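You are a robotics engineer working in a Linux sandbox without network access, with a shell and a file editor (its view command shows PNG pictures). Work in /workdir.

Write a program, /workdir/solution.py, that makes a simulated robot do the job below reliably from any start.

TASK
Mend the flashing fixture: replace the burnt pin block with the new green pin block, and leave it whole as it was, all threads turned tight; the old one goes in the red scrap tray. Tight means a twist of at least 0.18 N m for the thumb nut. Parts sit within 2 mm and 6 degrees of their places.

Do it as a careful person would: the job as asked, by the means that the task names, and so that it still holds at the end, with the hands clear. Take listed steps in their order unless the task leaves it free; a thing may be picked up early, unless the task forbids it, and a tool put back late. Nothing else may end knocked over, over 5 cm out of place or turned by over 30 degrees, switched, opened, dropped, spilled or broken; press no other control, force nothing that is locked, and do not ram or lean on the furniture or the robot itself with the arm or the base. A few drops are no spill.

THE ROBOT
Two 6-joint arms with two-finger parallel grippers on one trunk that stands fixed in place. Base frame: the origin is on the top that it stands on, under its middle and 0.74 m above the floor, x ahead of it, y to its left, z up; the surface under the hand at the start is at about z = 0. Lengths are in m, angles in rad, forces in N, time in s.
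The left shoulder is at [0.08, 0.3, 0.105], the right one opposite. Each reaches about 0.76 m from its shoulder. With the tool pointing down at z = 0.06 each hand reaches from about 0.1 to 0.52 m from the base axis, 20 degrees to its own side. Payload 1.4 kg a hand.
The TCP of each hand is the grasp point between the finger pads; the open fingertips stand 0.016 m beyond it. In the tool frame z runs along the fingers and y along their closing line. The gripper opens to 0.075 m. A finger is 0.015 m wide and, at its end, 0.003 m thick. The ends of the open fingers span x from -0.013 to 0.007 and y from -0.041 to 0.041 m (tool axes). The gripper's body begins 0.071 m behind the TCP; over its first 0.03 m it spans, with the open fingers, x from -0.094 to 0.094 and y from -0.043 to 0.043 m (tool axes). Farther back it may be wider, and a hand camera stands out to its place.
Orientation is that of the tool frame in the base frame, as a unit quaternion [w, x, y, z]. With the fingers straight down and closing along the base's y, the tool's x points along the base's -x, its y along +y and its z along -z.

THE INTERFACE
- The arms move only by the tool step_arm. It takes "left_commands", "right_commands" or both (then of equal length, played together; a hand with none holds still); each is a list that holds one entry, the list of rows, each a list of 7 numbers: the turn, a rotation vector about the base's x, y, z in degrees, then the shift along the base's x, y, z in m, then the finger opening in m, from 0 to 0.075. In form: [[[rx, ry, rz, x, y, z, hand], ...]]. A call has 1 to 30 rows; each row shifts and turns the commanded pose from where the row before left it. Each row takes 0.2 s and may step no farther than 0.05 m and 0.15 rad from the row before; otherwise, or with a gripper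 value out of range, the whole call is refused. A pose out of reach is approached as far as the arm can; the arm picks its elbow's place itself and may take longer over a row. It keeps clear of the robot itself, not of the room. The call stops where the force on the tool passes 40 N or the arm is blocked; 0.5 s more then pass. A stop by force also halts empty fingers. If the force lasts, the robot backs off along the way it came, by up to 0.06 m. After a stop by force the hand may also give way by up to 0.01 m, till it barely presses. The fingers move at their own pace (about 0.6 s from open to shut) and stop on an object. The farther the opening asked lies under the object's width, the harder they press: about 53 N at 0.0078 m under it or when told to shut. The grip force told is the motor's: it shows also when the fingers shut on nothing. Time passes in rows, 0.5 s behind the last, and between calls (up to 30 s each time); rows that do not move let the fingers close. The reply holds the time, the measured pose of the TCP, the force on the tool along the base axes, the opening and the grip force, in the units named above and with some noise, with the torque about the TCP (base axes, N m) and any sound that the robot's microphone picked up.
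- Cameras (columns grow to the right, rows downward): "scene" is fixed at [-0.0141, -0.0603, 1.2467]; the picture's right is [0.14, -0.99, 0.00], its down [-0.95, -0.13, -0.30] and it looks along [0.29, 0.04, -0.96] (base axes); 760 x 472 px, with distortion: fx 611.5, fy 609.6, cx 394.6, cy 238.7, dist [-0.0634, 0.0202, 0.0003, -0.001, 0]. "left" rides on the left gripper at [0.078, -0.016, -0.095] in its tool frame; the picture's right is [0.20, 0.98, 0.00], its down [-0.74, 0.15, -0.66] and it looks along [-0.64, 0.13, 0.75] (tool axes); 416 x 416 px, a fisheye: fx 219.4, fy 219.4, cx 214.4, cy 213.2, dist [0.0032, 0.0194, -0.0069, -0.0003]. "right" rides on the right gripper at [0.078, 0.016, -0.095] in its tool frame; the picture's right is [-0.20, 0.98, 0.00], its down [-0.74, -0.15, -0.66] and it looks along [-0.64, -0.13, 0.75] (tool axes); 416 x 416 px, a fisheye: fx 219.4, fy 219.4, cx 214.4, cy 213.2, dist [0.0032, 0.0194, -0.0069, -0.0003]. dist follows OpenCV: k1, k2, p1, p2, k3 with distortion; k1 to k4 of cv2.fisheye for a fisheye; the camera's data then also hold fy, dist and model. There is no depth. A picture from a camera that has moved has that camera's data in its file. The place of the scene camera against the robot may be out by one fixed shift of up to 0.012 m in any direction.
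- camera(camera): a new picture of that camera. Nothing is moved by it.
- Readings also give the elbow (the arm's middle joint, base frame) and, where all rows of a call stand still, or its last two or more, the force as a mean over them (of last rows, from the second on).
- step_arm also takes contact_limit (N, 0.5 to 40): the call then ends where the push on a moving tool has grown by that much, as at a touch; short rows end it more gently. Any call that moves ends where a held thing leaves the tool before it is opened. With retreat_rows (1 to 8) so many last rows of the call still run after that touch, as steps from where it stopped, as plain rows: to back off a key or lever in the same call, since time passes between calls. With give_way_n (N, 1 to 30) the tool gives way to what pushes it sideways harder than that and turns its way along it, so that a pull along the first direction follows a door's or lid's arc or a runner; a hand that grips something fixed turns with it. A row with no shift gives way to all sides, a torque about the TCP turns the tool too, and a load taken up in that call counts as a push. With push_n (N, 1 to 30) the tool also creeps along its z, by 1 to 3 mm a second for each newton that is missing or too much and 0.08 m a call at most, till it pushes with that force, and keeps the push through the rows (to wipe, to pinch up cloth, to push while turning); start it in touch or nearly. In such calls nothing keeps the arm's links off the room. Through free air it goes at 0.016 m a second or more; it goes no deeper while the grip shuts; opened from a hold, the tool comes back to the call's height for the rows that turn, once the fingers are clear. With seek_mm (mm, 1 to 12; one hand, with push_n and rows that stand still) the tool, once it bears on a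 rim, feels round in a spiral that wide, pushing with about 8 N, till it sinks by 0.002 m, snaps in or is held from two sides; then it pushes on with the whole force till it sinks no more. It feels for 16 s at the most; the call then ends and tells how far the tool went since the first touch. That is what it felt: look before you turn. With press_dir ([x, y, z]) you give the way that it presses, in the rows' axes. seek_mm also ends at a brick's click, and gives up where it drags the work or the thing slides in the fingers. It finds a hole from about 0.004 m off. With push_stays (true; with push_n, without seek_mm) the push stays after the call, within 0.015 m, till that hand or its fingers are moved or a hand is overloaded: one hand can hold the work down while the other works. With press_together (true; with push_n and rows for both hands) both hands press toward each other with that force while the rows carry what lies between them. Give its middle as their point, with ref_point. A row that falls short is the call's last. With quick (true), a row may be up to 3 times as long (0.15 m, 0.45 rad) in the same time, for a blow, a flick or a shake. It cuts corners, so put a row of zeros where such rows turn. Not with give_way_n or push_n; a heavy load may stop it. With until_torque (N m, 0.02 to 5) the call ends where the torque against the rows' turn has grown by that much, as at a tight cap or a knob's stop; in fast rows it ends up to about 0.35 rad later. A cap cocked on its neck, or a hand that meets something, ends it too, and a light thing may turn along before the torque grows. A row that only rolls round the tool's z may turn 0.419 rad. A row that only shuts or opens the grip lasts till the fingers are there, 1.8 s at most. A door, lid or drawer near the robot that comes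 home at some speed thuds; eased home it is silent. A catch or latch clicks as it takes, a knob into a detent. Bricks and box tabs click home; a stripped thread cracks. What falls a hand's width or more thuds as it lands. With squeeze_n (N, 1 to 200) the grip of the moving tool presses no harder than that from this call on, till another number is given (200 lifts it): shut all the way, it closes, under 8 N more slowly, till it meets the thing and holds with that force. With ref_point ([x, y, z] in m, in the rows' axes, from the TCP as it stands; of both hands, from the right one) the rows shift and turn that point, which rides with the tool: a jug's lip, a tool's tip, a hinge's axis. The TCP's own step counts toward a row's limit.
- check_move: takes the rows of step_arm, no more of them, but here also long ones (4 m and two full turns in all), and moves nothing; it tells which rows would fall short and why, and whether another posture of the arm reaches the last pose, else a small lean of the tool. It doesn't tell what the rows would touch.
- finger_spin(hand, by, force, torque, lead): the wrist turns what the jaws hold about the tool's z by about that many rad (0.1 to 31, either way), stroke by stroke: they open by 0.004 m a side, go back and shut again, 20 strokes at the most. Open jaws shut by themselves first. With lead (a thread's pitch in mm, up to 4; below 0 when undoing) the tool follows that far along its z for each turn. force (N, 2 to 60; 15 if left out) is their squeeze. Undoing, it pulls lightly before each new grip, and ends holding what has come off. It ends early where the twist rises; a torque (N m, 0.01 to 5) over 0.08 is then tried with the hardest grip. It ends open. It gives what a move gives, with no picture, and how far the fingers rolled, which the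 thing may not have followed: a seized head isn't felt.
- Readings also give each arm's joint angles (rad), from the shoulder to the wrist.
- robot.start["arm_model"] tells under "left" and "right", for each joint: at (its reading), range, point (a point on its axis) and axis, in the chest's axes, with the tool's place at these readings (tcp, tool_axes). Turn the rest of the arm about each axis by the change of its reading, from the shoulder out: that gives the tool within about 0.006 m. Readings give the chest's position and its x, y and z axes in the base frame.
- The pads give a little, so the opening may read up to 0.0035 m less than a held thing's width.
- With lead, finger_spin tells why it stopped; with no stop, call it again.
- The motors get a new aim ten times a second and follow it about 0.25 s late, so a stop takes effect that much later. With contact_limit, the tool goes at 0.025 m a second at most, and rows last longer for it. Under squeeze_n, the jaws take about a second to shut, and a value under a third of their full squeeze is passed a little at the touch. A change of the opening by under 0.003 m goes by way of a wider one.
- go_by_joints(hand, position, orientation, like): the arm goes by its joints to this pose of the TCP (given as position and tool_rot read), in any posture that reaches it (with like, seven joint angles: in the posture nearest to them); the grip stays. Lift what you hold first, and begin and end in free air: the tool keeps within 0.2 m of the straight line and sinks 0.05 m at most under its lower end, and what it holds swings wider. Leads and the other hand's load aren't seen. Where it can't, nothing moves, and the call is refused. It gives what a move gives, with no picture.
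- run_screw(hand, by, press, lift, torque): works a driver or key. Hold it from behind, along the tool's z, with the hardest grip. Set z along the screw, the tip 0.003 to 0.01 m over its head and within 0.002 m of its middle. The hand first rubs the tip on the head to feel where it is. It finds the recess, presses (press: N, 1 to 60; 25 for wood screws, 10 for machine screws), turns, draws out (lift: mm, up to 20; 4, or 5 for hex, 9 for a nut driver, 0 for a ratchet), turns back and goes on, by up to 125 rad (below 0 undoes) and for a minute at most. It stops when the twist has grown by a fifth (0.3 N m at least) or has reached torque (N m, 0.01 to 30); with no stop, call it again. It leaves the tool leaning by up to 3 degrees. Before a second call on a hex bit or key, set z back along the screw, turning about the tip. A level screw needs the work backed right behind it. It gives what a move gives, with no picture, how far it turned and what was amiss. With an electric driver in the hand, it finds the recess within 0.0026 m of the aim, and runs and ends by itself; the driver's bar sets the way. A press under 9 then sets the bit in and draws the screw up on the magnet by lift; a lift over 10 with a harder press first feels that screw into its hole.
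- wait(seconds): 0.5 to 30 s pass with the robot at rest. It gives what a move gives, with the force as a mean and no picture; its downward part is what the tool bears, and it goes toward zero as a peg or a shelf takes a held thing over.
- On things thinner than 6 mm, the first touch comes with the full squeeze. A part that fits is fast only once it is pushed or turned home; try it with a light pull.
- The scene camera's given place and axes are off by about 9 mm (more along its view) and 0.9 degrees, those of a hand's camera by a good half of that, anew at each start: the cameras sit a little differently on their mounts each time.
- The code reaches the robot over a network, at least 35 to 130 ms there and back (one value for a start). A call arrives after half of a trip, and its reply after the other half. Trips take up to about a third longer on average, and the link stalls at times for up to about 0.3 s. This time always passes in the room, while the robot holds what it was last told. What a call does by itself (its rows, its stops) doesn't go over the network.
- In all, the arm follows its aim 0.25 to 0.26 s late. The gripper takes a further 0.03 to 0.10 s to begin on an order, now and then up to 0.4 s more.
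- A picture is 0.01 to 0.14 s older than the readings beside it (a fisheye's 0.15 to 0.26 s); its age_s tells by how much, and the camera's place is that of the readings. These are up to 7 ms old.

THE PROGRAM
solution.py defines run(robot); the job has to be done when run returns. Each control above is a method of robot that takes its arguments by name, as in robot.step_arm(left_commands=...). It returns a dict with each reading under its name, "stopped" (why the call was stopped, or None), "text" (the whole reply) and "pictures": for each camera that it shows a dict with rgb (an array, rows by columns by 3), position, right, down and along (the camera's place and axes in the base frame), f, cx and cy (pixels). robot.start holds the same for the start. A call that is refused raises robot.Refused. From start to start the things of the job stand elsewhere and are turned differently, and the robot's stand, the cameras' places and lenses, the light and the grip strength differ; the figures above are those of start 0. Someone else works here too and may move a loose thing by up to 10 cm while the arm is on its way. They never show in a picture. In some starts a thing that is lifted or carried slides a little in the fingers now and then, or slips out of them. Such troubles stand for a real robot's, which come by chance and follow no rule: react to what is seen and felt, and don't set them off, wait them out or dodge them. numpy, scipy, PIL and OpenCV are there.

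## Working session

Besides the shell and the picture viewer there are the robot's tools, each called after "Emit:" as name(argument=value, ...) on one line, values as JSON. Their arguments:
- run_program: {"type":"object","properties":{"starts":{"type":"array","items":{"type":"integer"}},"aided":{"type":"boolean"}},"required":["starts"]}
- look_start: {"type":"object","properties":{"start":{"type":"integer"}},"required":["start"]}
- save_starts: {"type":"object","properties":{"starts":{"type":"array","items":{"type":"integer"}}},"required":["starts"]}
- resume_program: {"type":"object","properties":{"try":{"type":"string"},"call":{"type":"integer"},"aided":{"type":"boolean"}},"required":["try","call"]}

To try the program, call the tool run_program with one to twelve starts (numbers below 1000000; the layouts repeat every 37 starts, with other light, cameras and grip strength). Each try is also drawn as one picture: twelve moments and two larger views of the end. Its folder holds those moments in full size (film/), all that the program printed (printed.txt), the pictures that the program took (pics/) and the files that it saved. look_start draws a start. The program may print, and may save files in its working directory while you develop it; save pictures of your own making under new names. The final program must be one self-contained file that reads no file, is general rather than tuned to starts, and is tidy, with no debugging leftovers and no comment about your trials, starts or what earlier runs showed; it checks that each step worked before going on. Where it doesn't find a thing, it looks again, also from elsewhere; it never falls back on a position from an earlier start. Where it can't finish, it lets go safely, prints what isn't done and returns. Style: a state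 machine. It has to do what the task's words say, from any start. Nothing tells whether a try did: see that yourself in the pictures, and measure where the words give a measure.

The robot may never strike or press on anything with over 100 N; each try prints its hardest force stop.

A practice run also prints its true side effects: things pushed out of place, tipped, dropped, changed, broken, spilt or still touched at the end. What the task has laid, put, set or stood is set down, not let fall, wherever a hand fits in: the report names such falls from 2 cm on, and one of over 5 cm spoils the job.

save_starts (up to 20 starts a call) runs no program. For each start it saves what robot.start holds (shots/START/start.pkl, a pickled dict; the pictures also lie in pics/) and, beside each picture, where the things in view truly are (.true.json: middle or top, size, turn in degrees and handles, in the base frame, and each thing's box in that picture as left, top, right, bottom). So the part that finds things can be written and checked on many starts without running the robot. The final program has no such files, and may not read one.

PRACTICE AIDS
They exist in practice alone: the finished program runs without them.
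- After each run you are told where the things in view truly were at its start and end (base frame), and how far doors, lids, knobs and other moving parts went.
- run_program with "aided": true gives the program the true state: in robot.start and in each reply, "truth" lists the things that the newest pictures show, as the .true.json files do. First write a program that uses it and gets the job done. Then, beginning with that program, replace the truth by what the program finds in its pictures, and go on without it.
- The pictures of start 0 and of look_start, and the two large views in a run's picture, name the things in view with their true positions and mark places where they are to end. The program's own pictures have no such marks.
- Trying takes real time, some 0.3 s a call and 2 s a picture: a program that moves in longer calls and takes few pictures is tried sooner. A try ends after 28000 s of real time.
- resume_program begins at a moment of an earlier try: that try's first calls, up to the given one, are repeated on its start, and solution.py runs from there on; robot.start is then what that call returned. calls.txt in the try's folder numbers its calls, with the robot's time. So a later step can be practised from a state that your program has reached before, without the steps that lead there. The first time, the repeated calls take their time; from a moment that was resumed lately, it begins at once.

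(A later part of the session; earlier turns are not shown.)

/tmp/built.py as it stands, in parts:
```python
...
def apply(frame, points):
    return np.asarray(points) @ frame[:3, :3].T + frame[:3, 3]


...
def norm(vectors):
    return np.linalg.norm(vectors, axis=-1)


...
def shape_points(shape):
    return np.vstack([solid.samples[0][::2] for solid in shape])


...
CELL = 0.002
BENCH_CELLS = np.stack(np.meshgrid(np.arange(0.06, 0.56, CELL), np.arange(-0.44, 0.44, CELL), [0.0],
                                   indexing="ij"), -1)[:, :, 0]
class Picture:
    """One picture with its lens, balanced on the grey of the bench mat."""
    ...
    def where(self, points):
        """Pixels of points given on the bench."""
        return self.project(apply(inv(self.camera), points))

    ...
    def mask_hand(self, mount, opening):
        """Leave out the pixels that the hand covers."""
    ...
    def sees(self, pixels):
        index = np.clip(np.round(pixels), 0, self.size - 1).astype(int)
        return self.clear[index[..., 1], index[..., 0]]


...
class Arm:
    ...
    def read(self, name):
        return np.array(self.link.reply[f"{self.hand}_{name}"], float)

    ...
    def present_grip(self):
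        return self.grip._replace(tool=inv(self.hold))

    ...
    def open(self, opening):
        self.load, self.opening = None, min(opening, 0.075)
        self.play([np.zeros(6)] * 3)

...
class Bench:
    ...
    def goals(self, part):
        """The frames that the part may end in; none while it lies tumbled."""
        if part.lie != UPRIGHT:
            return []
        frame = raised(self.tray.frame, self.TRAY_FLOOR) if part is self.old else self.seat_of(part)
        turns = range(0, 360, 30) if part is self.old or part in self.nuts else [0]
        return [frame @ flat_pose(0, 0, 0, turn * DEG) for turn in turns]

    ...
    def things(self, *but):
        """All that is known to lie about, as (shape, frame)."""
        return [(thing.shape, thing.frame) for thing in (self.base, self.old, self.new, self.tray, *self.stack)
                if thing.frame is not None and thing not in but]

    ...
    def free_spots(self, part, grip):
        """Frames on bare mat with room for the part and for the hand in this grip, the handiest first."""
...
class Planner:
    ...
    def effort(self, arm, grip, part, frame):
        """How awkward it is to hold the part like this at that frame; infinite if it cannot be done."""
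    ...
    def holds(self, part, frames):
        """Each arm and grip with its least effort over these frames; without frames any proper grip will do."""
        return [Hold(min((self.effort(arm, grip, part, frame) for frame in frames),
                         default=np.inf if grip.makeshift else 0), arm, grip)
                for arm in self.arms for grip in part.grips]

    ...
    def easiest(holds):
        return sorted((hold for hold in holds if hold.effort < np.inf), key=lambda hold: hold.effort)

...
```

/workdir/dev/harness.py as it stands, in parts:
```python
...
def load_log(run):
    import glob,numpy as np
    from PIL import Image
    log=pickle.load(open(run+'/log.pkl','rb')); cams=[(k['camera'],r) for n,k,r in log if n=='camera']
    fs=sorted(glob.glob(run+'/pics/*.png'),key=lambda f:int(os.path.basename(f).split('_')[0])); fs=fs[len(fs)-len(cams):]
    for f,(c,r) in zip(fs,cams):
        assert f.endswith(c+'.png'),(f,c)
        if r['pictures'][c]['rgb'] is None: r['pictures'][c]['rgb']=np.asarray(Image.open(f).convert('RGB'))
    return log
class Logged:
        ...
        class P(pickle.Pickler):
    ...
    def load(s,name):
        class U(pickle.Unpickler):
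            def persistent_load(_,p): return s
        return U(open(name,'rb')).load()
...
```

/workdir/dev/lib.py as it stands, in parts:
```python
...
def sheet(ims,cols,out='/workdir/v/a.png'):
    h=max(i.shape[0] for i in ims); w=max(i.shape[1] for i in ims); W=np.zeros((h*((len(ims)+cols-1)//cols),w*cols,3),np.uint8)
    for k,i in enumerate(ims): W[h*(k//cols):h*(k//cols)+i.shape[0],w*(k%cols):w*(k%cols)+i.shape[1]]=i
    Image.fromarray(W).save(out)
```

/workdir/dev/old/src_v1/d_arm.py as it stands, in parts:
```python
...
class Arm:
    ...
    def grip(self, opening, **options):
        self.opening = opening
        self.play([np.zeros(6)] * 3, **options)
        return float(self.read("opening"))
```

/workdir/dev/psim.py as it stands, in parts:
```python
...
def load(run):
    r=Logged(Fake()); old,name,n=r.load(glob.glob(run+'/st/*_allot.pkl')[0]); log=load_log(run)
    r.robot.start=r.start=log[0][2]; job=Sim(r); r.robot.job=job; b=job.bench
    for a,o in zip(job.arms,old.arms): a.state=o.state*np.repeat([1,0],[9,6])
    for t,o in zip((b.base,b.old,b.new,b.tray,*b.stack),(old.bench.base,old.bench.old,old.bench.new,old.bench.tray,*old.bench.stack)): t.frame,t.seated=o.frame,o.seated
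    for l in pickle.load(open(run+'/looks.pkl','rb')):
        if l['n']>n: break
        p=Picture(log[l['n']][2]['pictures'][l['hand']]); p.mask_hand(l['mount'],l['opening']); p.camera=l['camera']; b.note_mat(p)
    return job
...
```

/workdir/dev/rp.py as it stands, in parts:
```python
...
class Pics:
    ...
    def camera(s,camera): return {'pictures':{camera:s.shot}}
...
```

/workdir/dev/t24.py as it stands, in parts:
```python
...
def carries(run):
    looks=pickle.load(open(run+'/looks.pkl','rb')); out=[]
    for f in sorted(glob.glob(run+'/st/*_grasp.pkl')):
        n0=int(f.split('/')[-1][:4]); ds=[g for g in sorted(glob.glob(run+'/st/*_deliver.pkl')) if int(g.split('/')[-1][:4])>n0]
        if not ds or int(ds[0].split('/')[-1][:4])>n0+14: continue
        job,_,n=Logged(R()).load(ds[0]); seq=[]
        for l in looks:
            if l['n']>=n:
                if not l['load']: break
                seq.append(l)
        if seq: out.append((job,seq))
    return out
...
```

Emit:
run_program(starts=[90,94,95,96,97,98,99,100,111,112,113,114], aided=true)

```text
start 90: the program ran to its end; ended at 915 s after 523 calls; force stops 0; side effects: none; picture: runs/034_start90/film.png
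truly, at the start (base frame, m): green pin block middle [0.308, 0.113, 0.009], turned 103.0 degrees; nest plate middle [0.3, -0.06, 0.037], turned -90.0 degrees; reference board middle [0.3, -0.06, 0.041], turned -90.0 degrees; red bridge middle [0.3, -0.06, 0.05], turned -90.0 degrees; thumb nut middle [0.3, -0.004, 0.066], turned -90.0 degrees; thumb nut middle [0.3, -0.116, 0.066], turned -90.0 degrees; red scrap tray top [0.29, -0.233, 0.004], turned -91.0 degrees; docked watch head middle [0.469, 0.37, 0.051], turned -20.0 degrees; blue plug middle [0.348, 0.295, 0.005], turned -90.0 degrees; blue plug middle [0.347, 0.341, 0.005], turned -90.0 degrees; white plug middle [0.351, 0.241, 0.005], turned -90.0 degrees; white plug middle [0.351, 0.195, 0.005], turned -90.0 degrees; red plug middle [0.348, 0.395, 0.005], turned -90.0 degrees; red scrap tray middle [0.29, -0.233, 0.014], turned -91.0 degrees; docked watch head middle [0.469, 0.462, 0.051], turned -20.0 degrees; red plug middle [0.347, 0.441, 0.005], turned -90.0 degrees
truly, at the end (base frame, m): green pin block middle [0.3, -0.06, 0.027], turned -91.0 degrees; nest plate middle [0.3, -0.06, 0.037], turned -90.0 degrees; reference board middle [0.301, -0.059, 0.041], turned -90.0 degrees; red bridge middle [0.3, -0.06, 0.05], turned -90.0 degrees; thumb nut middle [0.363, 0.064, 0.007], turned 103.0 degrees; thumb nut middle [0.253, 0.054, 0.007], turned -75.0 degrees; burnt pin block middle [0.295, -0.231, 0.013], turned -91.0 degrees; red scrap tray top [0.29, -0.233, 0.004], turned -91.0 degrees; docked watch head middle [0.469, 0.37, 0.051], turned -20.0 degrees; blue plug middle [0.348, 0.295, 0.005], turned -90.0 degrees; white plug middle [0.351, 0.241, 0.005], turned -90.0 degrees; blue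 plug middle [0.347, 0.341, 0.005], turned -90.0 degrees; white plug middle [0.351, 0.195, 0.005], turned -90.0 degrees; red plug middle [0.348, 0.395, 0.005], turned -90.0 degrees; red scrap tray middle [0.29, -0.233, 0.014], turned -91.0 degrees; docked watch head middle [0.469, 0.462, 0.051], turned -20.0 degrees

start 94: the program ran to its end; ended at 954 s after 521 calls; force stops 0; side effects: fx burnt was dropped, not set down; picture: runs/034_start94/film.png
truly, at the start (base frame, m): green pin block middle [0.358, 0.212, 0.009], turned -161.0 degrees; nest plate middle [0.35, 0.04, 0.037], turned -90.0 degrees; reference board middle [0.35, 0.04, 0.041], turned -90.0 degrees; red bridge middle [0.35, 0.04, 0.05], turned -90.0 degrees; thumb nut middle [0.35, 0.096, 0.066], turned -90.0 degrees; thumb nut middle [0.35, -0.016, 0.066], turned -90.0 degrees; red scrap tray top [0.436, -0.168, 0.004], turned -118.0 degrees; white plug middle [0.401, 0.295, 0.005], turned -90.0 degrees; white plug middle [0.401, 0.341, 0.005], turned -90.0 degrees; blue plug middle [0.398, 0.395, 0.005], turned -90.0 degrees; white lead middle [0.279, 0.318, 0.002]; red scrap tray middle [0.436, -0.168, 0.014], turned -118.0 degrees; blue plug middle [0.397, 0.441, 0.005], turned -90.0 degrees; blue lead middle [0.279, 0.418, 0.002]; docked watch head middle [0.519, 0.47, 0.051], turned -20.0 degrees; red plug middle [0.398, 0.495, 0.005], turned -90.0 degrees
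truly, at the end (base frame, m): nest plate middle [0.35, 0.04, 0.037], turned -90.0 degrees; reference board middle [0.351, 0.04, 0.041], turned -89.0 degrees; red bridge middle [0.35, 0.04, 0.05], turned -90.0 degrees; thumb nut middle [0.407, 0.159, 0.007], turned -64.0 degrees; thumb nut middle [0.28, -0.076, 0.007], turned 109.0 degrees; burnt pin block middle [0.436, -0.167, 0.013], turned -31.0 degrees; red scrap tray top [0.436, -0.168, 0.004], turned -118.0 degrees; red scrap tray middle [0.436, -0.168, 0.014], turned -118.0 degrees; white plug middle [0.401, 0.295, 0.005], turned -90.0 degrees; fixture leaflet middle [0.645, -0.028, 0.133], turned -94.0 degrees; white lead middle [0.279, 0.318, 0.002]; white plug middle [0.401, 0.341, 0.005], turned -90.0 degrees; blue plug middle [0.398, 0.395, 0.005], turned -90.0 degrees; blue lead middle [0.279, 0.418, 0.002]; blue plug middle [0.397, 0.441, 0.005], turned -90.0 degrees

start 95: the program ran to its end; ended at 743 s after 406 calls; force stops 0; side effects: none; picture: runs/034_start95/film.png
truly, at the start (base frame, m): green pin block middle [0.42, -0.108, 0.009], turned 40.0 degrees; nest plate middle [0.3, -0.01, 0.037], turned -90.0 degrees; reference board middle [0.3, -0.01, 0.041], turned -90.0 degrees; red bridge middle [0.3, -0.01, 0.05], turned -90.0 degrees; thumb nut middle [0.3, 0.046, 0.066], turned -90.0 degrees; thumb nut middle [0.3, -0.066, 0.066], turned -90.0 degrees; red scrap tray top [0.345, -0.241, 0.004], turned -90.0 degrees; white plug middle [0.351, 0.291, 0.005], turned -90.0 degrees; blue plug middle [0.348, 0.345, 0.005], turned -90.0 degrees; white plug middle [0.351, 0.245, 0.005], turned -90.0 degrees; red scrap tray middle [0.345, -0.241, 0.014],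 turned -90.0 degrees; docked watch head middle [0.469, 0.42, 0.051], turned -20.0 degrees; blue plug middle [0.347, 0.391, 0.005], turned -90.0 degrees; red plug middle [0.348, 0.445, 0.005], turned -90.0 degrees; white lead middle [0.229, 0.268, 0.002]; blue lead middle [0.229, 0.368, 0.002]
truly, at the end (base frame, m): nest plate middle [0.3, -0.01, 0.037], turned -90.0 degrees; reference board middle [0.3, -0.011, 0.041], turned -90.0 degrees; red bridge middle [0.3, -0.01, 0.05], turned -90.0 degrees; thumb nut middle [0.267, 0.12, 0.007], turned -86.0 degrees; thumb nut middle [0.338, -0.143, 0.007], turned -92.0 degrees; burnt pin block middle [0.351, -0.242, 0.013], turned -1.0 degrees; red scrap tray top [0.345, -0.242, 0.004], turned -90.0 degrees; white plug middle [0.351, 0.291, 0.005], turned -90.0 degrees; blue plug middle [0.348, 0.345, 0.005], turned -90.0 degrees; white plug middle [0.351, 0.245, 0.005], turned -90.0 degrees; docked watch head middle [0.469, 0.42, 0.051], turned -20.0 degrees; blue plug middle [0.347, 0.391, 0.005], turned -90.0 degrees; red plug middle [0.348, 0.445, 0.005], turned -90.0 degrees; white lead middle [0.229, 0.268, 0.002]; blue lead middle [0.229, 0.368, 0.002]; red plug middle [0.347, 0.491, 0.005], turned -90.0 degrees

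start 96: the program ran to its end; ended at 925 s after 431 calls; force stops 0; side effects: fx burnt was dropped, not set down; picture: runs/034_start96/film.png
truly, at the start (base frame, m): green pin block middle [0.361, 0.174, 0.009], turned 103.0 degrees; nest plate middle [0.3, 0.04, 0.037], turned -90.0 degrees; reference board middle [0.3, 0.04, 0.041], turned -90.0 degrees; red bridge middle [0.3, 0.04, 0.05], turned -90.0 degrees; thumb nut middle [0.3, 0.096, 0.066], turned -90.0 degrees; thumb nut middle [0.3, -0.016, 0.066], turned -90.0 degrees; red scrap tray top [0.288, -0.173, 0.004], turned -86.0 degrees; white plug middle [0.351, 0.295, 0.005], turned -90.0 degrees; white plug middle [0.351, 0.341, 0.005], turned -90.0 degrees; blue plug middle [0.348, 0.395, 0.005], turned -90.0 degrees; blue plug middle [0.347, 0.441, 0.005], turned -90.0 degrees; docked watch head middle [0.469, 0.47, 0.051], turned -20.0 degrees; red scrap tray middle [0.288, -0.173, 0.014], turned -86.0 degrees; white lead middle [0.229, 0.318, 0.002]; red plug middle [0.348, 0.495, 0.005], turned -90.0 degrees; blue lead middle [0.229, 0.418, 0.002]
truly, at the end (base frame, m): green pin block middle [0.361, 0.174, 0.009], turned 103.0 degrees; nest plate middle [0.199, 0.037, 0.003], turned -90.0 degrees; reference board middle [0.154, -0.077, 0.004], turned -90.0 degrees; red bridge middle [0.257, 0.186, 0.01], turned -150.0 degrees; thumb nut middle [0.143, 0.16, 0.007], turned -72.0 degrees; thumb nut middle [0.239, -0.077, 0.007], turned -115.0 degrees; burnt pin block middle [0.222, 0.049, 0.015], turned 131.0 degrees; red scrap tray top [0.288, -0.173, 0.004], turned -86.0 degrees; white plug middle [0.351, 0.295, 0.005], turned -90.0 degrees; white plug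 middle [0.351, 0.341, 0.005], turned -90.0 degrees; red scrap tray middle [0.288, -0.173, 0.014], turned -86.0 degrees; blue plug middle [0.348, 0.395, 0.005], turned -90.0 degrees; blue plug middle [0.347, 0.441, 0.005], turned -90.0 degrees; docked watch head middle [0.469, 0.47, 0.051], turned -20.0 degrees; white lead middle [0.229, 0.318, 0.002]; red plug middle [0.348, 0.495, 0.005], turned -90.0 degrees
find, burnt pin block: the burnt pin block was not found
find, burnt pin block: the burnt pin block was not found
find, burnt pin block: the burnt pin block was not found
find, burnt pin block: the burnt pin block was not found

start 97: the program ran to its end; ended at 771 s after 405 calls; force stops 0; side effects: none; picture: runs/034_start97/film.png
truly, at the start (base frame, m): green pin block middle [0.385, 0.045, 0.009], turned 153.0 degrees; nest plate middle [0.3, 0.04, 0.037], turned -90.0 degrees; reference board middle [0.3, 0.04, 0.041], turned -90.0 degrees; red bridge middle [0.3, 0.04, 0.05], turned -90.0 degrees; thumb nut middle [0.3, 0.096, 0.066], turned -90.0 degrees; thumb nut middle [0.3, -0.016, 0.066], turned -90.0 degrees; burnt pin block middle [0.3, 0.04, 0.027], turned -90.0 degrees; red scrap tray top [0.287, -0.167, 0.004], turned -121.0 degrees; white plug middle [0.351, 0.295, 0.005], turned -90.0 degrees; white plug middle [0.351, 0.341, 0.005], turned -90.0 degrees; blue plug middle [0.348, 0.395, 0.005], turned -90.0 degrees; blue plug middle [0.347, 0.441, 0.005], turned -90.0 degrees; docked watch head middle [0.469, 0.47, 0.051], turned -20.0 degrees; red scrap tray middle [0.287, -0.167, 0.014], turned -121.0 degrees; white lead middle [0.229, 0.318, 0.002]; red plug middle [0.348, 0.495, 0.005], turned -90.0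 degrees
truly, at the end (base frame, m): green pin block middle [0.3, 0.046, 0.039], turned -91.0 degrees; nest plate middle [0.195, 0.049, 0.003], turned -90.0 degrees; reference board middle [0.224, -0.069, 0.004], turned -120.0 degrees; red bridge middle [0.298, 0.181, 0.01], turned 0.0 degrees; thumb nut middle [0.185, 0.154, 0.007], turned -62.0 degrees; thumb nut middle [0.38, -0.07, 0.007], turned -62.0 degrees; burnt pin block middle [0.291, -0.169, 0.013], turned -121.0 degrees; red scrap tray top [0.287, -0.167, 0.004], turned -121.0 degrees; white plug middle [0.351, 0.295, 0.005], turned -90.0 degrees; white plug middle [0.351, 0.341, 0.005], turned -90.0 degrees; blue plug middle [0.348, 0.395, 0.005], turned -90.0 degrees; blue plug middle [0.347, 0.441, 0.005], turned -90.0 degrees; docked watch head middle [0.469, 0.47, 0.051], turned -20.0 degrees; white lead middle [0.229, 0.318, 0.002]; red scrap tray middle [0.287, -0.167, 0.014], turned -121.0 degrees; red plug middle [0.348, 0.495, 0.005], turned -90.0 degrees
grasp, green pin block: the fingers have missed it
pick, green pin block: it does not show under the hand
pick, green pin block: it does not show under the hand
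pick, green pin block: it does not show under the hand

start 98: the program ran to its end; ended at 1013 s after 491 calls; force stops 0; side effects: none; picture: runs/034_start98/film.png
truly, at the start (base frame, m): green pin block middle [0.26, -0.153, 0.009], turned 73.0 degrees; nest plate middle [0.35, -0.06, 0.037], turned -90.0 degrees; reference board middle [0.35, -0.06, 0.041], turned -90.0 degrees; red bridge middle [0.35, -0.06, 0.05], turned -90.0 degrees; thumb nut middle [0.35, -0.004, 0.066], turned -90.0 degrees; thumb nut middle [0.35, -0.116, 0.066], turned -90.0 degrees; burnt pin block middle [0.35, -0.06, 0.027], turned -90.0 degrees; red scrap tray top [0.375, -0.287, 0.004], turned -81.0 degrees; blue plug middle [0.398, 0.295, 0.005], turned -90.0 degrees; blue plug middle [0.397, 0.341, 0.005], turned -90.0 degrees; red scrap tray middle [0.375, -0.287, 0.014], turned -81.0 degrees; white plug middle [0.401, 0.241, 0.005], turned -90.0 degrees; red plug middle [0.398, 0.395, 0.005], turned -90.0 degrees; white plug middle [0.401, 0.195, 0.005], turned -90.0 degrees; docked watch head middle [0.519, 0.37, 0.051], turned -20.0 degrees; blue lead middle [0.279, 0.318, 0.002]
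truly, at the end (base frame, m): green pin block middle [0.224, -0.082, 0.015], turned -102.0 degrees; nest plate middle [0.245, -0.027, 0.003], turned -90.0 degrees; reference board middle [0.303, 0.072, 0.004], turned -29.0 degrees; red bridge middle [0.178, -0.056, 0.01], turned -90.0 degrees; thumb nut middle [0.246, 0.083, 0.007], turned 87.0 degrees; thumb nut middle [0.318, -0.194, 0.007], turned -82.0 degrees; burnt pin block middle [0.381, -0.306, 0.013], turned -102.0 degrees; red scrap tray top [0.376, -0.291, 0.004], turned -81.0 degrees; blue plug middle [0.398, 0.295, 0.005], turned -90.0 degrees; blue plug middle [0.397, 0.341, 0.005], turned -90.0 degrees; white plug middle [0.401, 0.241, 0.005], turned -90.0 degrees; red scrap tray middle [0.376, -0.291, 0.014], turned -81.0 degrees; docked watch head middle [0.519, 0.37, 0.051], turned -20.0 degrees; red plug middle [0.398, 0.395, 0.005], turned -90.0 degrees; white plug middle [0.401, 0.195, 0.005], turned -90.0 degrees; blue lead middle [0.279, 0.318, 0.002]
find, green pin block: the green pin block was not found
find, green pin block: the green pin block was not found
find, green pin block: the green pin block was not found
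find, green pin block: the green pin block was not found

start 99: the program ran to its end; ended at 1170 s after 657 calls; force stops 0; side effects: none; picture: runs/034_start99/film.png
truly, at the start (base frame, m): green pin block middle [0.349, 0.192, 0.009], turned -41.0 degrees; nest plate middle [0.3, 0.04, 0.037], turned -90.0 degrees; reference board middle [0.3, 0.04, 0.041], turned -90.0 degrees; red bridge middle [0.3, 0.04, 0.05], turned -90.0 degrees; thumb nut middle [0.3, 0.096, 0.066], turned -90.0 degrees; thumb nut middle [0.3, -0.016, 0.066], turned -90.0 degrees; red scrap tray top [0.302, -0.142, 0.004], turned -74.0 degrees; white plug middle [0.351, 0.295, 0.005], turned -90.0 degrees; white plug middle [0.351, 0.341, 0.005], turned -90.0 degrees; blue plug middle [0.348, 0.395, 0.005], turned -90.0 degrees; blue plug middle [0.347, 0.441, 0.005], turned -90.0 degrees; docked watch head middle [0.469, 0.47, 0.051], turned -20.0 degrees; white lead middle [0.229, 0.318, 0.002]; red scrap tray middle [0.302, -0.142, 0.014], turned -74.0 degrees; red plug middle [0.348, 0.495, 0.005], turned -90.0 degrees; blue lead middle [0.229, 0.418, 0.002]
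truly, at the end (base frame, m): green pin block middle [0.3, 0.04, 0.027], turned -90.0 degrees; nest plate middle [0.3, 0.04, 0.037], turned -90.0 degrees; reference board middle [0.301, 0.041, 0.041], turned -90.0 degrees; red bridge middle [0.3, 0.04, 0.05], turned -90.0 degrees; thumb nut middle [0.132, 0.047, 0.007], turned 173.0 degrees; thumb nut middle [0.385, 0.049, 0.007], turned 98.0 degrees; burnt pin block middle [0.314, -0.117, 0.013], turned 55.0 degrees; red scrap tray top [0.302, -0.144, 0.004], turned -75.0 degrees; red scrap tray middle [0.302, -0.144, 0.014], turned -75.0 degrees; fixture leaflet middle [0.596, 0.041, 0.133], turned -89.0 degrees; white lead middle [0.229, 0.318, 0.002]; blue lead middle [0.229, 0.418, 0.002]; blue plug middle [0.347, 0.441, 0.005], turned -90.0 degrees
pick, nest plate: it does not show under the hand

start 100: the program ran to its end; ended at 1037 s after 529 calls; force stops 0; side effects: none; picture: runs/034_start100/film.png
truly, at the start (base frame, m): green pin block middle [0.389, 0.223, 0.009], turned -6.0 degrees; nest plate middle [0.35, 0.04, 0.037], turned -90.0 degrees; reference board middle [0.35, 0.04, 0.041], turned -90.0 degrees; red bridge middle [0.35, 0.04, 0.05], turned -90.0 degrees; thumb nut middle [0.35, 0.096, 0.066], turned -90.0 degrees; thumb nut middle [0.35, -0.016, 0.066], turned -90.0 degrees; burnt pin block middle [0.35, 0.04, 0.027], turned -90.0 degrees; red scrap tray top [0.352, -0.157, 0.004], turned -124.0 degrees; white plug middle [0.401, 0.295, 0.005], turned -90.0 degrees; white plug middle [0.401, 0.341, 0.005], turned -90.0 degrees; blue plug middle [0.398, 0.395, 0.005], turned -90.0 degrees; white lead middle [0.279, 0.318, 0.002]; blue plug middle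 [0.397, 0.441, 0.005], turned -90.0 degrees; red scrap tray middle [0.352, -0.157, 0.014], turned -124.0 degrees; blue lead middle [0.279, 0.418, 0.002]; docked watch head middle [0.519, 0.47, 0.051], turned -20.0 degrees
truly, at the end (base frame, m): green pin block middle [0.389, 0.223, 0.009], turned -6.0 degrees; nest plate middle [0.273, -0.029, 0.02], turned -72.0 degrees; reference board middle [0.298, 0.172, 0.004], turned -120.0 degrees; red bridge middle [0.236, 0.038, 0.01], turned -91.0 degrees; thumb nut middle [0.231, 0.145, 0.007], turned 99.0 degrees; thumb nut middle [0.286, -0.075, 0.007], turned 99.0 degrees; burnt pin block middle [0.286, 0.245, 0.009], turned 150.0 degrees; red scrap tray top [0.353, -0.158, 0.004], turned -125.0 degrees; white lead middle [0.279, 0.318, 0.002]; white plug middle [0.401, 0.295, 0.005], turned -90.0 degrees; white plug middle [0.401, 0.341, 0.005], turned -90.0 degrees; blue lead middle [0.279, 0.418, 0.002]; blue plug middle [0.398, 0.395, 0.005], turned -90.0 degrees; red scrap tray middle [0.353, -0.158, 0.014], turned -125.0 degrees; blue plug middle [0.397, 0.441, 0.005], turned -90.0 degrees; red lead middle [0.279, 0.518, 0.002]

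start 111: the program ran to its end; ended at 878 s after 466 calls; force stops 0; side effects: none; picture: runs/034_start111/film.png
truly, at the start (base frame, m): green pin block middle [0.375, 0.138, 0.009], turned 143.0 degrees; nest plate middle [0.35, -0.01, 0.037], turned -90.0 degrees; reference board middle [0.35, -0.01, 0.041], turned -90.0 degrees; red bridge middle [0.35, -0.01, 0.05], turned -90.0 degrees; thumb nut middle [0.35, 0.046, 0.066], turned -90.0 degrees; thumb nut middle [0.35, -0.066, 0.066], turned -90.0 degrees; red scrap tray top [0.369, -0.185, 0.004], turned -98.0 degrees; white plug middle [0.401, 0.291, 0.005], turned -90.0 degrees; blue plug middle [0.398, 0.345, 0.005], turned -90.0 degrees; white plug middle [0.401, 0.245, 0.005], turned -90.0 degrees; blue plug middle [0.397, 0.391, 0.005], turned -90.0 degrees; red scrap tray middle [0.369, -0.185, 0.014], turned -98.0 degrees; white lead middle [0.279, 0.268, 0.002]; blue lead middle [0.279, 0.368, 0.002]; red plug middle [0.398, 0.445, 0.005], turned -90.0 degrees; red plug middle [0.397, 0.491, 0.005], turned -90.0 degrees
truly, at the end (base frame, m): green pin block middle [0.35, -0.01, 0.027], turned -90.0 degrees; nest plate middle [0.35, -0.01, 0.037], turned -90.0 degrees; reference board middle [0.351, -0.009, 0.041], turned -89.0 degrees; red bridge middle [0.35, -0.01, 0.05], turned -90.0 degrees; thumb nut middle [0.264, 0.106, 0.007], turned 82.0 degrees; thumb nut middle [0.209, -0.116, 0.007], turned -65.0 degrees; burnt pin block middle [0.371, -0.185, 0.013], turned -8.0 degrees; red scrap tray top [0.369, -0.185, 0.004], turned -98.0 degrees; white plug middle [0.401, 0.291, 0.005], turned -90.0 degrees; white plug middle [0.401, 0.245, 0.005], turned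 -90.0 degrees; white lead middle [0.279, 0.268, 0.002]; red scrap tray middle [0.369, -0.185, 0.014], turned -98.0 degrees; fixture leaflet middle [0.615, -0.011, 0.133], turned -84.0 degrees; wiring chart middle [0.687, 0.518, 0.144], turned -90.0 degrees

start 112: the program ran to its end; ended at 1001 s after 391 calls; force stops 0; side effects: none; picture: runs/034_start112/film.png
truly, at the start (base frame, m): green pin block middle [0.343, 0.194, 0.009], turned -99.0 degrees; nest plate middle [0.3, 0.04, 0.037], turned -90.0 degrees; reference board middle [0.3, 0.04, 0.041], turned -90.0 degrees; red bridge middle [0.3, 0.04, 0.05], turned -90.0 degrees; thumb nut middle [0.3, 0.096, 0.066], turned -90.0 degrees; thumb nut middle [0.3, -0.016, 0.066], turned -90.0 degrees; red scrap tray top [0.32, -0.156, 0.004], turned -59.0 degrees; white plug middle [0.351, 0.295, 0.005], turned -90.0 degrees; white plug middle [0.351, 0.341, 0.005], turned -90.0 degrees; blue plug middle [0.348, 0.395, 0.005], turned -90.0 degrees; blue plug middle [0.347, 0.441, 0.005], turned -90.0 degrees; red scrap tray middle [0.32, -0.156, 0.014], turned -59.0 degrees; docked watch head middle [0.469, 0.47, 0.051], turned -20.0 degrees; white lead middle [0.229, 0.318, 0.002]; red plug middle [0.348, 0.495, 0.005], turned -90.0 degrees; blue lead middle [0.229, 0.418, 0.002]
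truly, at the end (base frame, m): green pin block middle [0.343, 0.194, 0.009], turned -99.0 degrees; nest plate middle [0.3, 0.04, 0.037], turned -90.0 degrees; reference board middle [0.238, -0.115, 0.004], turned 41.0 degrees; red bridge middle [0.212, 0.179, 0.01], turned -129.0 degrees; thumb nut middle [0.387, 0.03, 0.007], turned -83.0 degrees; thumb nut middle [0.206, 0.018, 0.007], turned -118.0 degrees; burnt pin block middle [0.3, 0.04, 0.027], turned -90.0 degrees; red scrap tray top [0.32, -0.156, 0.004], turned -59.0 degrees; white plug middle [0.351, 0.295, 0.005], turned -90.0 degrees; red scrap tray middle [0.32, -0.156, 0.014], turned -59.0 degrees; white plug middle [0.351, 0.341, 0.005], turned -90.0 degrees; blue plug middle [0.348, 0.395, 0.005], turned -90.0 degrees; blue plug middle [0.347, 0.441, 0.005], turned -90.0 degrees; white lead middle [0.229, 0.318, 0.002]; docked watch head middle [0.469, 0.47, 0.051], turned -20.0 degrees; fixture leaflet middle [0.541, -0.092, 0.133], turned -98.0 degrees
find, reference board: the reference board was not found
find, reference board: the reference board was not found
find, reference board: the reference board was not found
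find, reference board: the reference board was not found

start 113: the program ran to its end; ended at 934 s after 396 calls; force stops 0; side effects: none; picture: runs/034_start113/film.png
truly, at the start (base frame, m): green pin block middle [0.399, 0.057, 0.009], turned -17.0 degrees; nest plate middle [0.3, -0.01, 0.037], turned -90.0 degrees; reference board middle [0.3, -0.01, 0.041], turned -90.0 degrees; red bridge middle [0.3, -0.01, 0.05], turned -90.0 degrees; thumb nut middle [0.3, 0.046, 0.066], turned -90.0 degrees; thumb nut middle [0.3, -0.066, 0.066], turned -90.0 degrees; burnt pin block middle [0.3, -0.01, 0.027], turned -90.0 degrees; red scrap tray top [0.211, -0.201, 0.004], turned -88.0 degrees; white plug middle [0.351, 0.291, 0.005], turned -90.0 degrees; blue plug middle [0.348, 0.345, 0.005], turned -90.0 degrees; white plug middle [0.351, 0.245, 0.005], turned -90.0 degrees; docked watch head middle [0.469, 0.42, 0.051], turned -20.0 degrees; blue plug middle [0.347, 0.391, 0.005], turned -90.0 degrees; red plug middle [0.348, 0.445, 0.005], turned -90.0 degrees; white lead middle [0.229, 0.268, 0.002]; blue lead middle [0.229, 0.368, 0.002]
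truly, at the end (base frame, m): green pin block middle [0.399, 0.057, 0.009], turned -17.0 degrees; nest plate middle [0.3, -0.01, 0.037], turned -90.0 degrees; reference board middle [0.3, -0.01, 0.041], turned -90.0 degrees; red bridge middle [0.25, 0.142, 0.011], turned -121.0 degrees; thumb nut middle [0.355, 0.112, 0.007], turned -65.0 degrees; thumb nut middle [0.34, -0.151, 0.007], turned -89.0 degrees; burnt pin block middle [0.3, -0.01, 0.027], turned -90.0 degrees; red scrap tray top [0.211, -0.201, 0.004], turned -88.0 degrees; white plug middle [0.351, 0.245, 0.005], turned -90.0 degrees; white plug middle [0.351, 0.291, 0.005], turned -90.0 degrees; blue plug middle [0.348, 0.345, 0.005], turned -90.0 degrees; white lead middle [0.229, 0.268, 0.002]; blue plug middle [0.347, 0.391, 0.005], turned -90.0 degrees; blue lead middle [0.229, 0.368, 0.002]; docked watch head middle [0.469, 0.42, 0.051], turned -20.0 degrees; red scrap tray middle [0.211, -0.201, 0.014], turned -88.0 degrees
find, red bridge: the red bridge was not found
find, red bridge: the red bridge was not found
find, red bridge: the red bridge was not found
find, red bridge: the red bridge was not found

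start 114: the program ran to its end; ended at 1026 s after 572 calls; force stops 0; side effects: none; picture: runs/034_start114/film.png
truly, at the start (base frame, m): green pin block middle [0.246, 0.205, 0.009], turned -117.0 degrees; nest plate middle [0.3, 0.04, 0.037], turned -90.0 degrees; reference board middle [0.3, 0.04, 0.041], turned -90.0 degrees; red bridge middle [0.3, 0.04, 0.05], turned -90.0 degrees; thumb nut middle [0.3, 0.096, 0.066], turned -90.0 degrees; thumb nut middle [0.3, -0.016, 0.066], turned -90.0 degrees; burnt pin block middle [0.3, 0.04, 0.027], turned -90.0 degrees; red scrap tray top [0.29, -0.193, 0.004], turned -74.0 degrees; white plug middle [0.351, 0.295, 0.005], turned -90.0 degrees; white plug middle [0.351, 0.341, 0.005], turned -90.0 degrees; blue plug middle [0.348, 0.395, 0.005], turned -90.0 degrees; red scrap tray middle [0.29, -0.193, 0.014], turned -74.0 degrees; blue plug middle [0.347, 0.441, 0.005], turned -90.0 degrees; docked watch head middle [0.469, 0.47, 0.051], turned -20.0 degrees; white lead middle [0.229, 0.318, 0.002]; red plug middle [0.348, 0.495, 0.005], turned -90.0 degrees
truly, at the end (base frame, m): green pin block middle [0.3, 0.04, 0.027], turned -90.0 degrees; nest plate middle [0.3, 0.04, 0.037], turned -90.0 degrees; reference board middle [0.3, 0.04, 0.041], turned -88.0 degrees; red bridge middle [0.386, 0.025, 0.01], turned -73.0 degrees; thumb nut middle [0.211, 0.149, 0.007], turned -64.0 degrees; thumb nut middle [0.19, -0.073, 0.007], turned -137.0 degrees; burnt pin block middle [0.292, -0.191, 0.013], turned 16.0 degrees; red scrap tray top [0.29, -0.193, 0.004], turned -74.0 degrees; fixture leaflet middle [0.525, 0.022, 0.133], turned -86.0 degrees; white plug middle [0.351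, 0.295, 0.005], turned -90.0 degrees; white plug middle [0.351, 0.341, 0.005], turned -90.0 degrees; blue plug middle [0.348, 0.395, 0.005], turned -90.0 degrees; red scrap tray middle [0.29, -0.193, 0.014], turned -74.0 degrees; blue plug middle [0.347, 0.441, 0.005], turned -90.0 degrees; white lead middle [0.229, 0.318, 0.002]; blue lead middle [0.229, 0.418, 0.002]
pick, red bridge: it does not show under the hand
pick, red bridge: it does not show under the hand
```

```bash
cd /workdir/runs; cat > ../dev/drops.py <<'E'
import sys,glob,re
for f in sorted(glob.glob(f'/workdir/runs/{sys.argv[1]}_*/trace.txt')):
    L=open(f).read().splitlines(); print('==',f.split('/')[-2])
    for i,l in enumerate(L):
        if 'slipped' in l:
            rec=[x for x in L[i+1:i+5] if ' recover ' in x or ' check ' in x]
            d=[x for x in L[max(0,i-2):i] if 'DROP' in x]; nxt=[]
            for x in L[i+3:i+60]:
                if 'slipped' in x: break
                m=re.match(r'\[\d+\] (\w+)',x)
                if m and m[1]!='recover':
                    nxt.append(m[1][:2])
                    if m[1] in('park','seat','discard'): break
                elif not m and not x.startswith(' '): nxt.append('!')
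            if rec: print('  ',l.split(':')[0][:18].ljust(18),d[0].split()[-1] if d else 'real',rec[0].split()[0],re.sub(r'\.0','',rec[-1].split('s ',1)[-1].split('s ')[-1]),''.join(x+' ' for x in nxt[:14]))
E
python3 ../dev/drops.py 034
```

```text
== 034_start100
   park, red bridge   7/15 [170] [236, 38, 10] y-91 t0 ch fi pi gr 
   park, reference bo 2/16 [195] [352, 36, 42] y-95 t4 ch pi gr 
   park, reference bo 5/16 [218] [327, 73, 44] y-107 t0 ch pi gr pa 
   park, nest plate   5/16 [266] [273, -29, 20] y-72 t175 ch fi pi gr 
   discard, burnt pin 6/18 [289] [368, 72, 31] y118 t168 ch pi gr pa 
   park, burnt pin bl 5/15 [358] [300, 228, 9] y29 t180 ch pi gr pa 
   park, burnt pin bl 2/15 [424] [291, 224, 9] y52 t180 ch pi gr 
   park, burnt pin bl 10/21 [447] [282, 234, 9] y2 t180 ch pi gr pa 
== 034_start111
   seat, green pin bl 7/30 [295] [377, 118, 9] y151 t0 ch pi gr se 
== 034_start112
   park, red bridge   11/15 [167] [212, 179, 10] y-129 t0 ch pi gr 
   park, reference bo 1/15 [190] [303, 38, 42] y-90 t4 ch pi gr 
   park, reference bo 10/14 [215] [238, -115, 4] y41 t180 ch ! fi ch ! fi ch ! fi ch ! fi ch ! 
== 034_start113
   park, red bridge   12/22 [186] [250, 142, 11] y-121 t90 ch ! fi ch ! fi ch ! fi ch ! fi ch ! 
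== 034_start114
   park, red bridge   8/10 [162] [372, 49, 10] y-81 t0 ch pi gr pa 
   seat, green pin bl 1/18 [263] [254, 202, 9] y-120 t0 ch pi gr 
   seat, green pin bl 16/18 [283] [294, 52, 32] y-95 t0 ch pi gr 
   seat, green pin bl 1/5 [299] [296, 50, 32] y-95 t0 ch pi gr 
   seat, green pin bl 1/5 [320] [299, 48, 32] y-95 t0 ch pi gr se 
   seat, nest plate   7/13 [369] [228, 24, 3] y-90 t0 ch pi gr 
   park, nest plate   5/7 [389] [198, 44, 3] y-100 t0 ch pi gr se 
   seat, red bridge   8/13 [519] [386, 25, 10] y-73 t180 ch ! pi ch ! pi ch pi fi pi fi pi fi pi 
== 034_start90
   park, red bridge   11/15 [167] [180, 69, 10] y-149 t0 ch pi gr 
   park, reference bo 7/13 [190] [217, -155, 4] y-57 t0 ch fi pi gr 
   park, nest plate   6/12 [212] [213, -50, 3] y-91 t0 ch pi gr di 
   seat, green pin bl 20/30 [285] [412, -5, 9] y-36 t0 ch pi gr 
   seat, green pin bl real [305] [312, -66, 32] y-41 t0 ch pi gr se 
   park, nest plate   4/6 [349] [213, -43, 3] y-92 t0 ch pi gr pa 
   seat, nest plate   3/13 [398] [200, -35, 3] y-89 t0 ch pi gr 
   seat, nest plate   8/13 [419] [156, -53, 3] y-90 t180 ch pi gr se 
== 034_start94
   park, reference bo 1/15 [218] [347, 43, 42] y-95 t4 ch pi gr 
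   park, reference bo 3/15 [247] [357, 39, 43] y-99 t10 ch pi gr 
   park, reference bo 7/15 [279] [328, 101, 44] y-88 t0 ch pi gr 
   park, reference bo 11/13 [301] [264, 78, 4] y-28 t0 ch pi gr 
   park, nest plate   15/17 [321] [201, 211, 3] y-123 t0 ch pi gr 
   discard, burnt pin 15/19 [345] [436, -167, 13] y-31 t0 ch pi pi gr se 
== 034_start95
   park, red bridge   12/16 [161] [219, -186, 10] y-83 t0 ch pi gr pa 
   seat, green pin bl 5/23 [254] [409, -92, 9] y24 t0 ch pi gr se 
   seat, nest plate   7/13 [304] [196, -4, 3] y-95 t180 ch pi gr se 
== 034_start96
   park, red bridge   17/22 [144] [257, 186, 10] y-150 t0 ch pi gr pa 
   discard, burnt pin 10/29 [221] [222, 49, 15] y131 t0 ch ! fi ch ! fi ch ! fi ch ! fi ch ! 
== 034_start97
   park, nest plate   10/12 [241] [195, 49, 3] y-90 t0 ch pi gr di 
   seat, green pin bl 19/25 [296] [302, 33, 42] y-46 t88 ch fi pi fi ! pi ch pi fi pi ! gr ch ! 
== 034_start98
   discard, burnt pin 23/32 [251] [381, -306, 13] y-102 t180 ch pi pi pi gr 
   seat, green pin bl 20/29 [280] [224, -82, 15] y-102 t180 ch ! fi ch ! fi ch ! fi ch ! fi ch ! 
== 034_start99
   park, reference bo 8/15 [207] [229, -45, 4] y-108 t0 ch pi gr pa 
   discard, burnt pin 14/27 [257] [246, -69, 11] y-166 t168 ch pi gr 
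   discard, burnt pin 16/22 [279] [314, -117, 13] y55 t180 ch fi pi pi pi gr se 
   seat, nest plate   7/15 [344] [214, -8, 9] y-103 t7 ch pi gr 
   park, nest plate   2/8 [370] [214, -18, 8] y-102 t12 ch fi ! pi ch fi pi gr pa 
   seat, nest plate   6/15 [442] [197, -10, 3] y-112 t0 ch pi gr pa 
   seat, reference bo 5/13 [539] [225, -33, 4] y-1 t0 ch pi gr pa 
```

```bash
cd /workdir/dev; grep -v '^    nut\|lower' ../runs/034_start100/trace.txt | sed -n '/discard/,$p' | head -24 | cut -c1-110; cat > t26.py <<'E'
from lib import *
from harness import *
class R:
    start=Refused=None
    def check_move(s,**k): return {"text":""}
run='../runs/'+sys.argv[1]
job,name,n=Logged(R()).load(run+f'/st/{sys.argv[2]}.pkl'); b=job.bench; P=job.planner; part=job.part; arm=job.arm; grip=arm.present_grip()
print('grip',arm.hand,grip.kind,'goal',min(P.effort(arm,grip,part,g) for g in b.goals(part)))
fs=b.free_spots(part,grip); print(len(fs))
onward=P.easiest(P.holds(part,b.goals(part)))
print([(h.arm.hand[0],h.grip.kind.turn,round(float(h.effort),1)) for h in onward][:12])
room=b.room(part); im=np.stack([np.clip(room*5000,0,255)]*3,-1).astype(np.uint8); im[...,2]=np.maximum(im[...,2],b.bare*90)
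for sh,fr in b.things():
    c=(apply(fr,shape_points(sh))-BENCH_CELLS[0,0])[:,1::-1]/CELL; cv2.polylines(im,[cv2.convexHull(np.round(c).astype(np.int32))],True,(255,200,0))
for s in fs: c=((s[:3,3]-BENCH_CELLS[0,0])[1::-1]/CELL).round().astype(int); im[c[1],c[0]]=(255,0,0)
sheet([cv2.resize(im[::-1,::-1],None,fx=2,fy=2,interpolation=0)],1)
E
ls ../runs/034_start100/st | grep park | tail -8 | tr '\n' ' '; f=$(ls ../runs/034_start100/st | grep park | tail -6 | head -1); python3 t26.py 034_start100 ${f%.pkl}
python3 - <<'E'
import pickle,glob,numpy as np
for run in sorted(glob.glob('/workdir/runs/031_*'))[:6]:
    log=pickle.load(open(run+'/log.pkl','rb')); out=[]
    for f in sorted(glob.glob(run+'/st/*_tighten.pkl')):
        n=int(f.split('/')[-1][:4]); seq=[]
        for nm,k,r in log[n+1:n+70]:
            if nm=='step_arm':
                h='left' if 'left_commands' in k else 'right'; row=k[h+'_commands'][0]
                if row[0][6]==0: seq.append(round(r[h+'_ft_torque'][2],2))
                elif seq and seq[-1]>.35: break
        out.append(seq[-9:])
    print(run[-7:],*out)
E
```

```text
discard, burnt pin block: it slipped out of the fingers
[287] discard r burnt pin block 581s/7s [368.0, 72.0, 31.0] y118.0 t168
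[289] recover r burnt pin block 582s/1s [368.0, 72.0, 31.0] y118.0 t168
[290] check r burnt pin block 582s/3s [368.0, 72.0, 31.0] y118.0 t168
[293] pick l burnt pin block 607s/19s [368.0, 72.0, 31.0] y118.0 t168
[304] grasp l burnt pin block 611s/6s [372.0, 69.0, 41.0] y118.0 t167
[307] park l burnt pin block 633s/34s [299.0, 242.0, 9.0] y-90.0 t180
[315] check l burnt pin block 633s/1s [299.0, 242.0, 9.0] y-90.0 t180
[317] pick l burnt pin block 658s/24s [299.0, 242.0, 9.0] y-90.0 t180
[329] grasp l burnt pin block 663s/6s [301.0, 242.0, 19.0] y-90.0 t180
[332] park l burnt pin block 683s/31s [269.0, 230.0, 9.0] y60.0 t180
[340] check l burnt pin block 683s/2s [269.0, 230.0, 9.0] y60.0 t180
[342] pick l burnt pin block 703s/19s [269.0, 230.0, 9.0] y60.0 t180
[353] grasp l burnt pin block 707s/6s [269.0, 230.0, 19.0] y60.0 t180
    [357] DROP burnt pin block row 5/15
park, burnt pin block: it slipped out of the fingers
[356] park l burnt pin block 719s/16s [300.0, 228.0, 9.0] y29.0 t180
[358] recover l burnt pin block 722s/3s [300.0, 228.0, 9.0] y29.0 t180
[360] check l burnt pin block 722s/2s [300.0, 228.0, 9.0] y29.0 t180
[362] pick l burnt pin block 747s/22s [300.0, 228.0, 9.0] y29.0 t180
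[375] grasp l burnt pin block 751s/6s [301.0, 228.0, 19.0] y29.0 t180
[378] park l burnt pin block 771s/29s [284.0, 245.0, 9.0] y-91.0 t180
[386] check l burnt pin block 771s/2s [284.0, 245.0, 9.0] y-91.0 t180
[388] pick l burnt pin block 787s/17s [284.0, 245.0, 9.0] y-91.0 t180
0356_park.pkl 0378_park.pkl 0401_park.pkl 0422_park.pkl 0445_park.pkl 0464_park.pkl 0486_park.pkl 0508_park.pkl grip left Kind(place=(0, 0, 0.0095), turn=180) goal inf
260
[('r', 0, 0.0), ('r', 90, 0.0), ('r', 180, 0.0), ('r', 270, 0.0), ('r', 0, 0.7), ('r', 90, 0.7), ('r', 180, 0.7), ('r', 270, 0.7), ('r', 0, 1.3), ('r', 90, 1.3), ('r', 270, 1.3), ('r', 180, 1.3)]
start60 [-0.04, 0.04, 0.05, 0.05, 0.11, 0.36] [0.02, 0.05, 0.0, 0.06, 0.11, 0.16, 0.28, 0.31, 0.42]
start61 [0.02, 0.06, 0.06, 0.06, 0.04, 0.08, 0.24, 0.32, 0.38] [0.03, 0.08, 0.06, 0.03, 0.08, 0.07, 0.11, 0.31, 0.38]
start62 [0.05, 0.25, 0.27, 0.39] [0.01, 0.12, 0.19, 0.2, 0.29, 0.35, 0.48]
start63 [-0.05, 0.15, 0.23, 0.22, 0.28, 0.29, 0.37] [0.08, 0.09, 0.1, 0.07, 0.06, 0.05, 0.04, 0.24, 0.56]
start74 [0.04, 0.27, 0.36] [0.0, 0.25, 0.27, 0.4]
start75 [0.08, 0.06, 0.15, 0.11, 0.32, 0.39] [-0.05, 0.3, 0.36]
```

View /workdir/v/a.png

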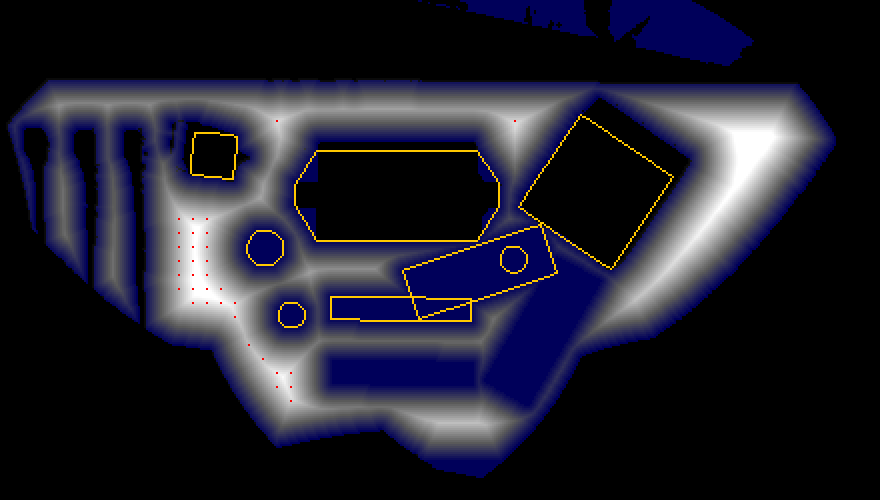

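```bash
cd /workdir/dev; python3 - <<'E'
from lib import *
from harness import *
ims=[]
for run,n0,part in(('112',215,[238,-115,4]),('113',186,[250,142,11]),('114',519,[386,25,10]),('96',221,[222,49,15]),('97',296,[302,33,42]),('98',280,[224,-82,15])):
    run=f'../runs/034_start{run}'; log=load_log(run); looks=[l for l in pickle.load(open(run+'/looks.pkl','rb')) if n0<=l['n']<n0+24]
    job,_,_=Logged(type('R',(),dict(start=None,Refused=None))()).load(glob.glob(run+'/st/*_allot.pkl')[0])
    t=[x for x in log[0][2]['truth']]; tt=t['things'] if isinstance(t,dict) else t
    b0=np.array([x for x in tt if x['name']=='nest plate'][0]['centre']); off=job.bench.base.frame[:3,3]-[*b0[:2],0]
    c=[]
    for l in looks:
        p=Picture(log[l['n']][2]['pictures'][l['hand']]); p.mask_hand(l['mount'],l['opening']); p.camera=l['camera']; P=np.array(part)/1000+off; px=p.where(P)
        if p.sees(px): c.append((norm(P-p.camera[:3,3]),l['n'],p,px))
    for d,n,p,px in sorted(c,key=lambda x:x[0])[:2]:
        im=cv2.resize(cv2.getRectSubPix(p.rgb,(160,130),tuple(map(float,px))),None,fx=2,fy=2,interpolation=cv2.INTER_CUBIC); cv2.putText(im,f'{run[-3:]} {n}',(3,14),0,.5,(255,255,0),1); ims.append(im)
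sheet(ims,4)
E
```

```text
(no output)
```

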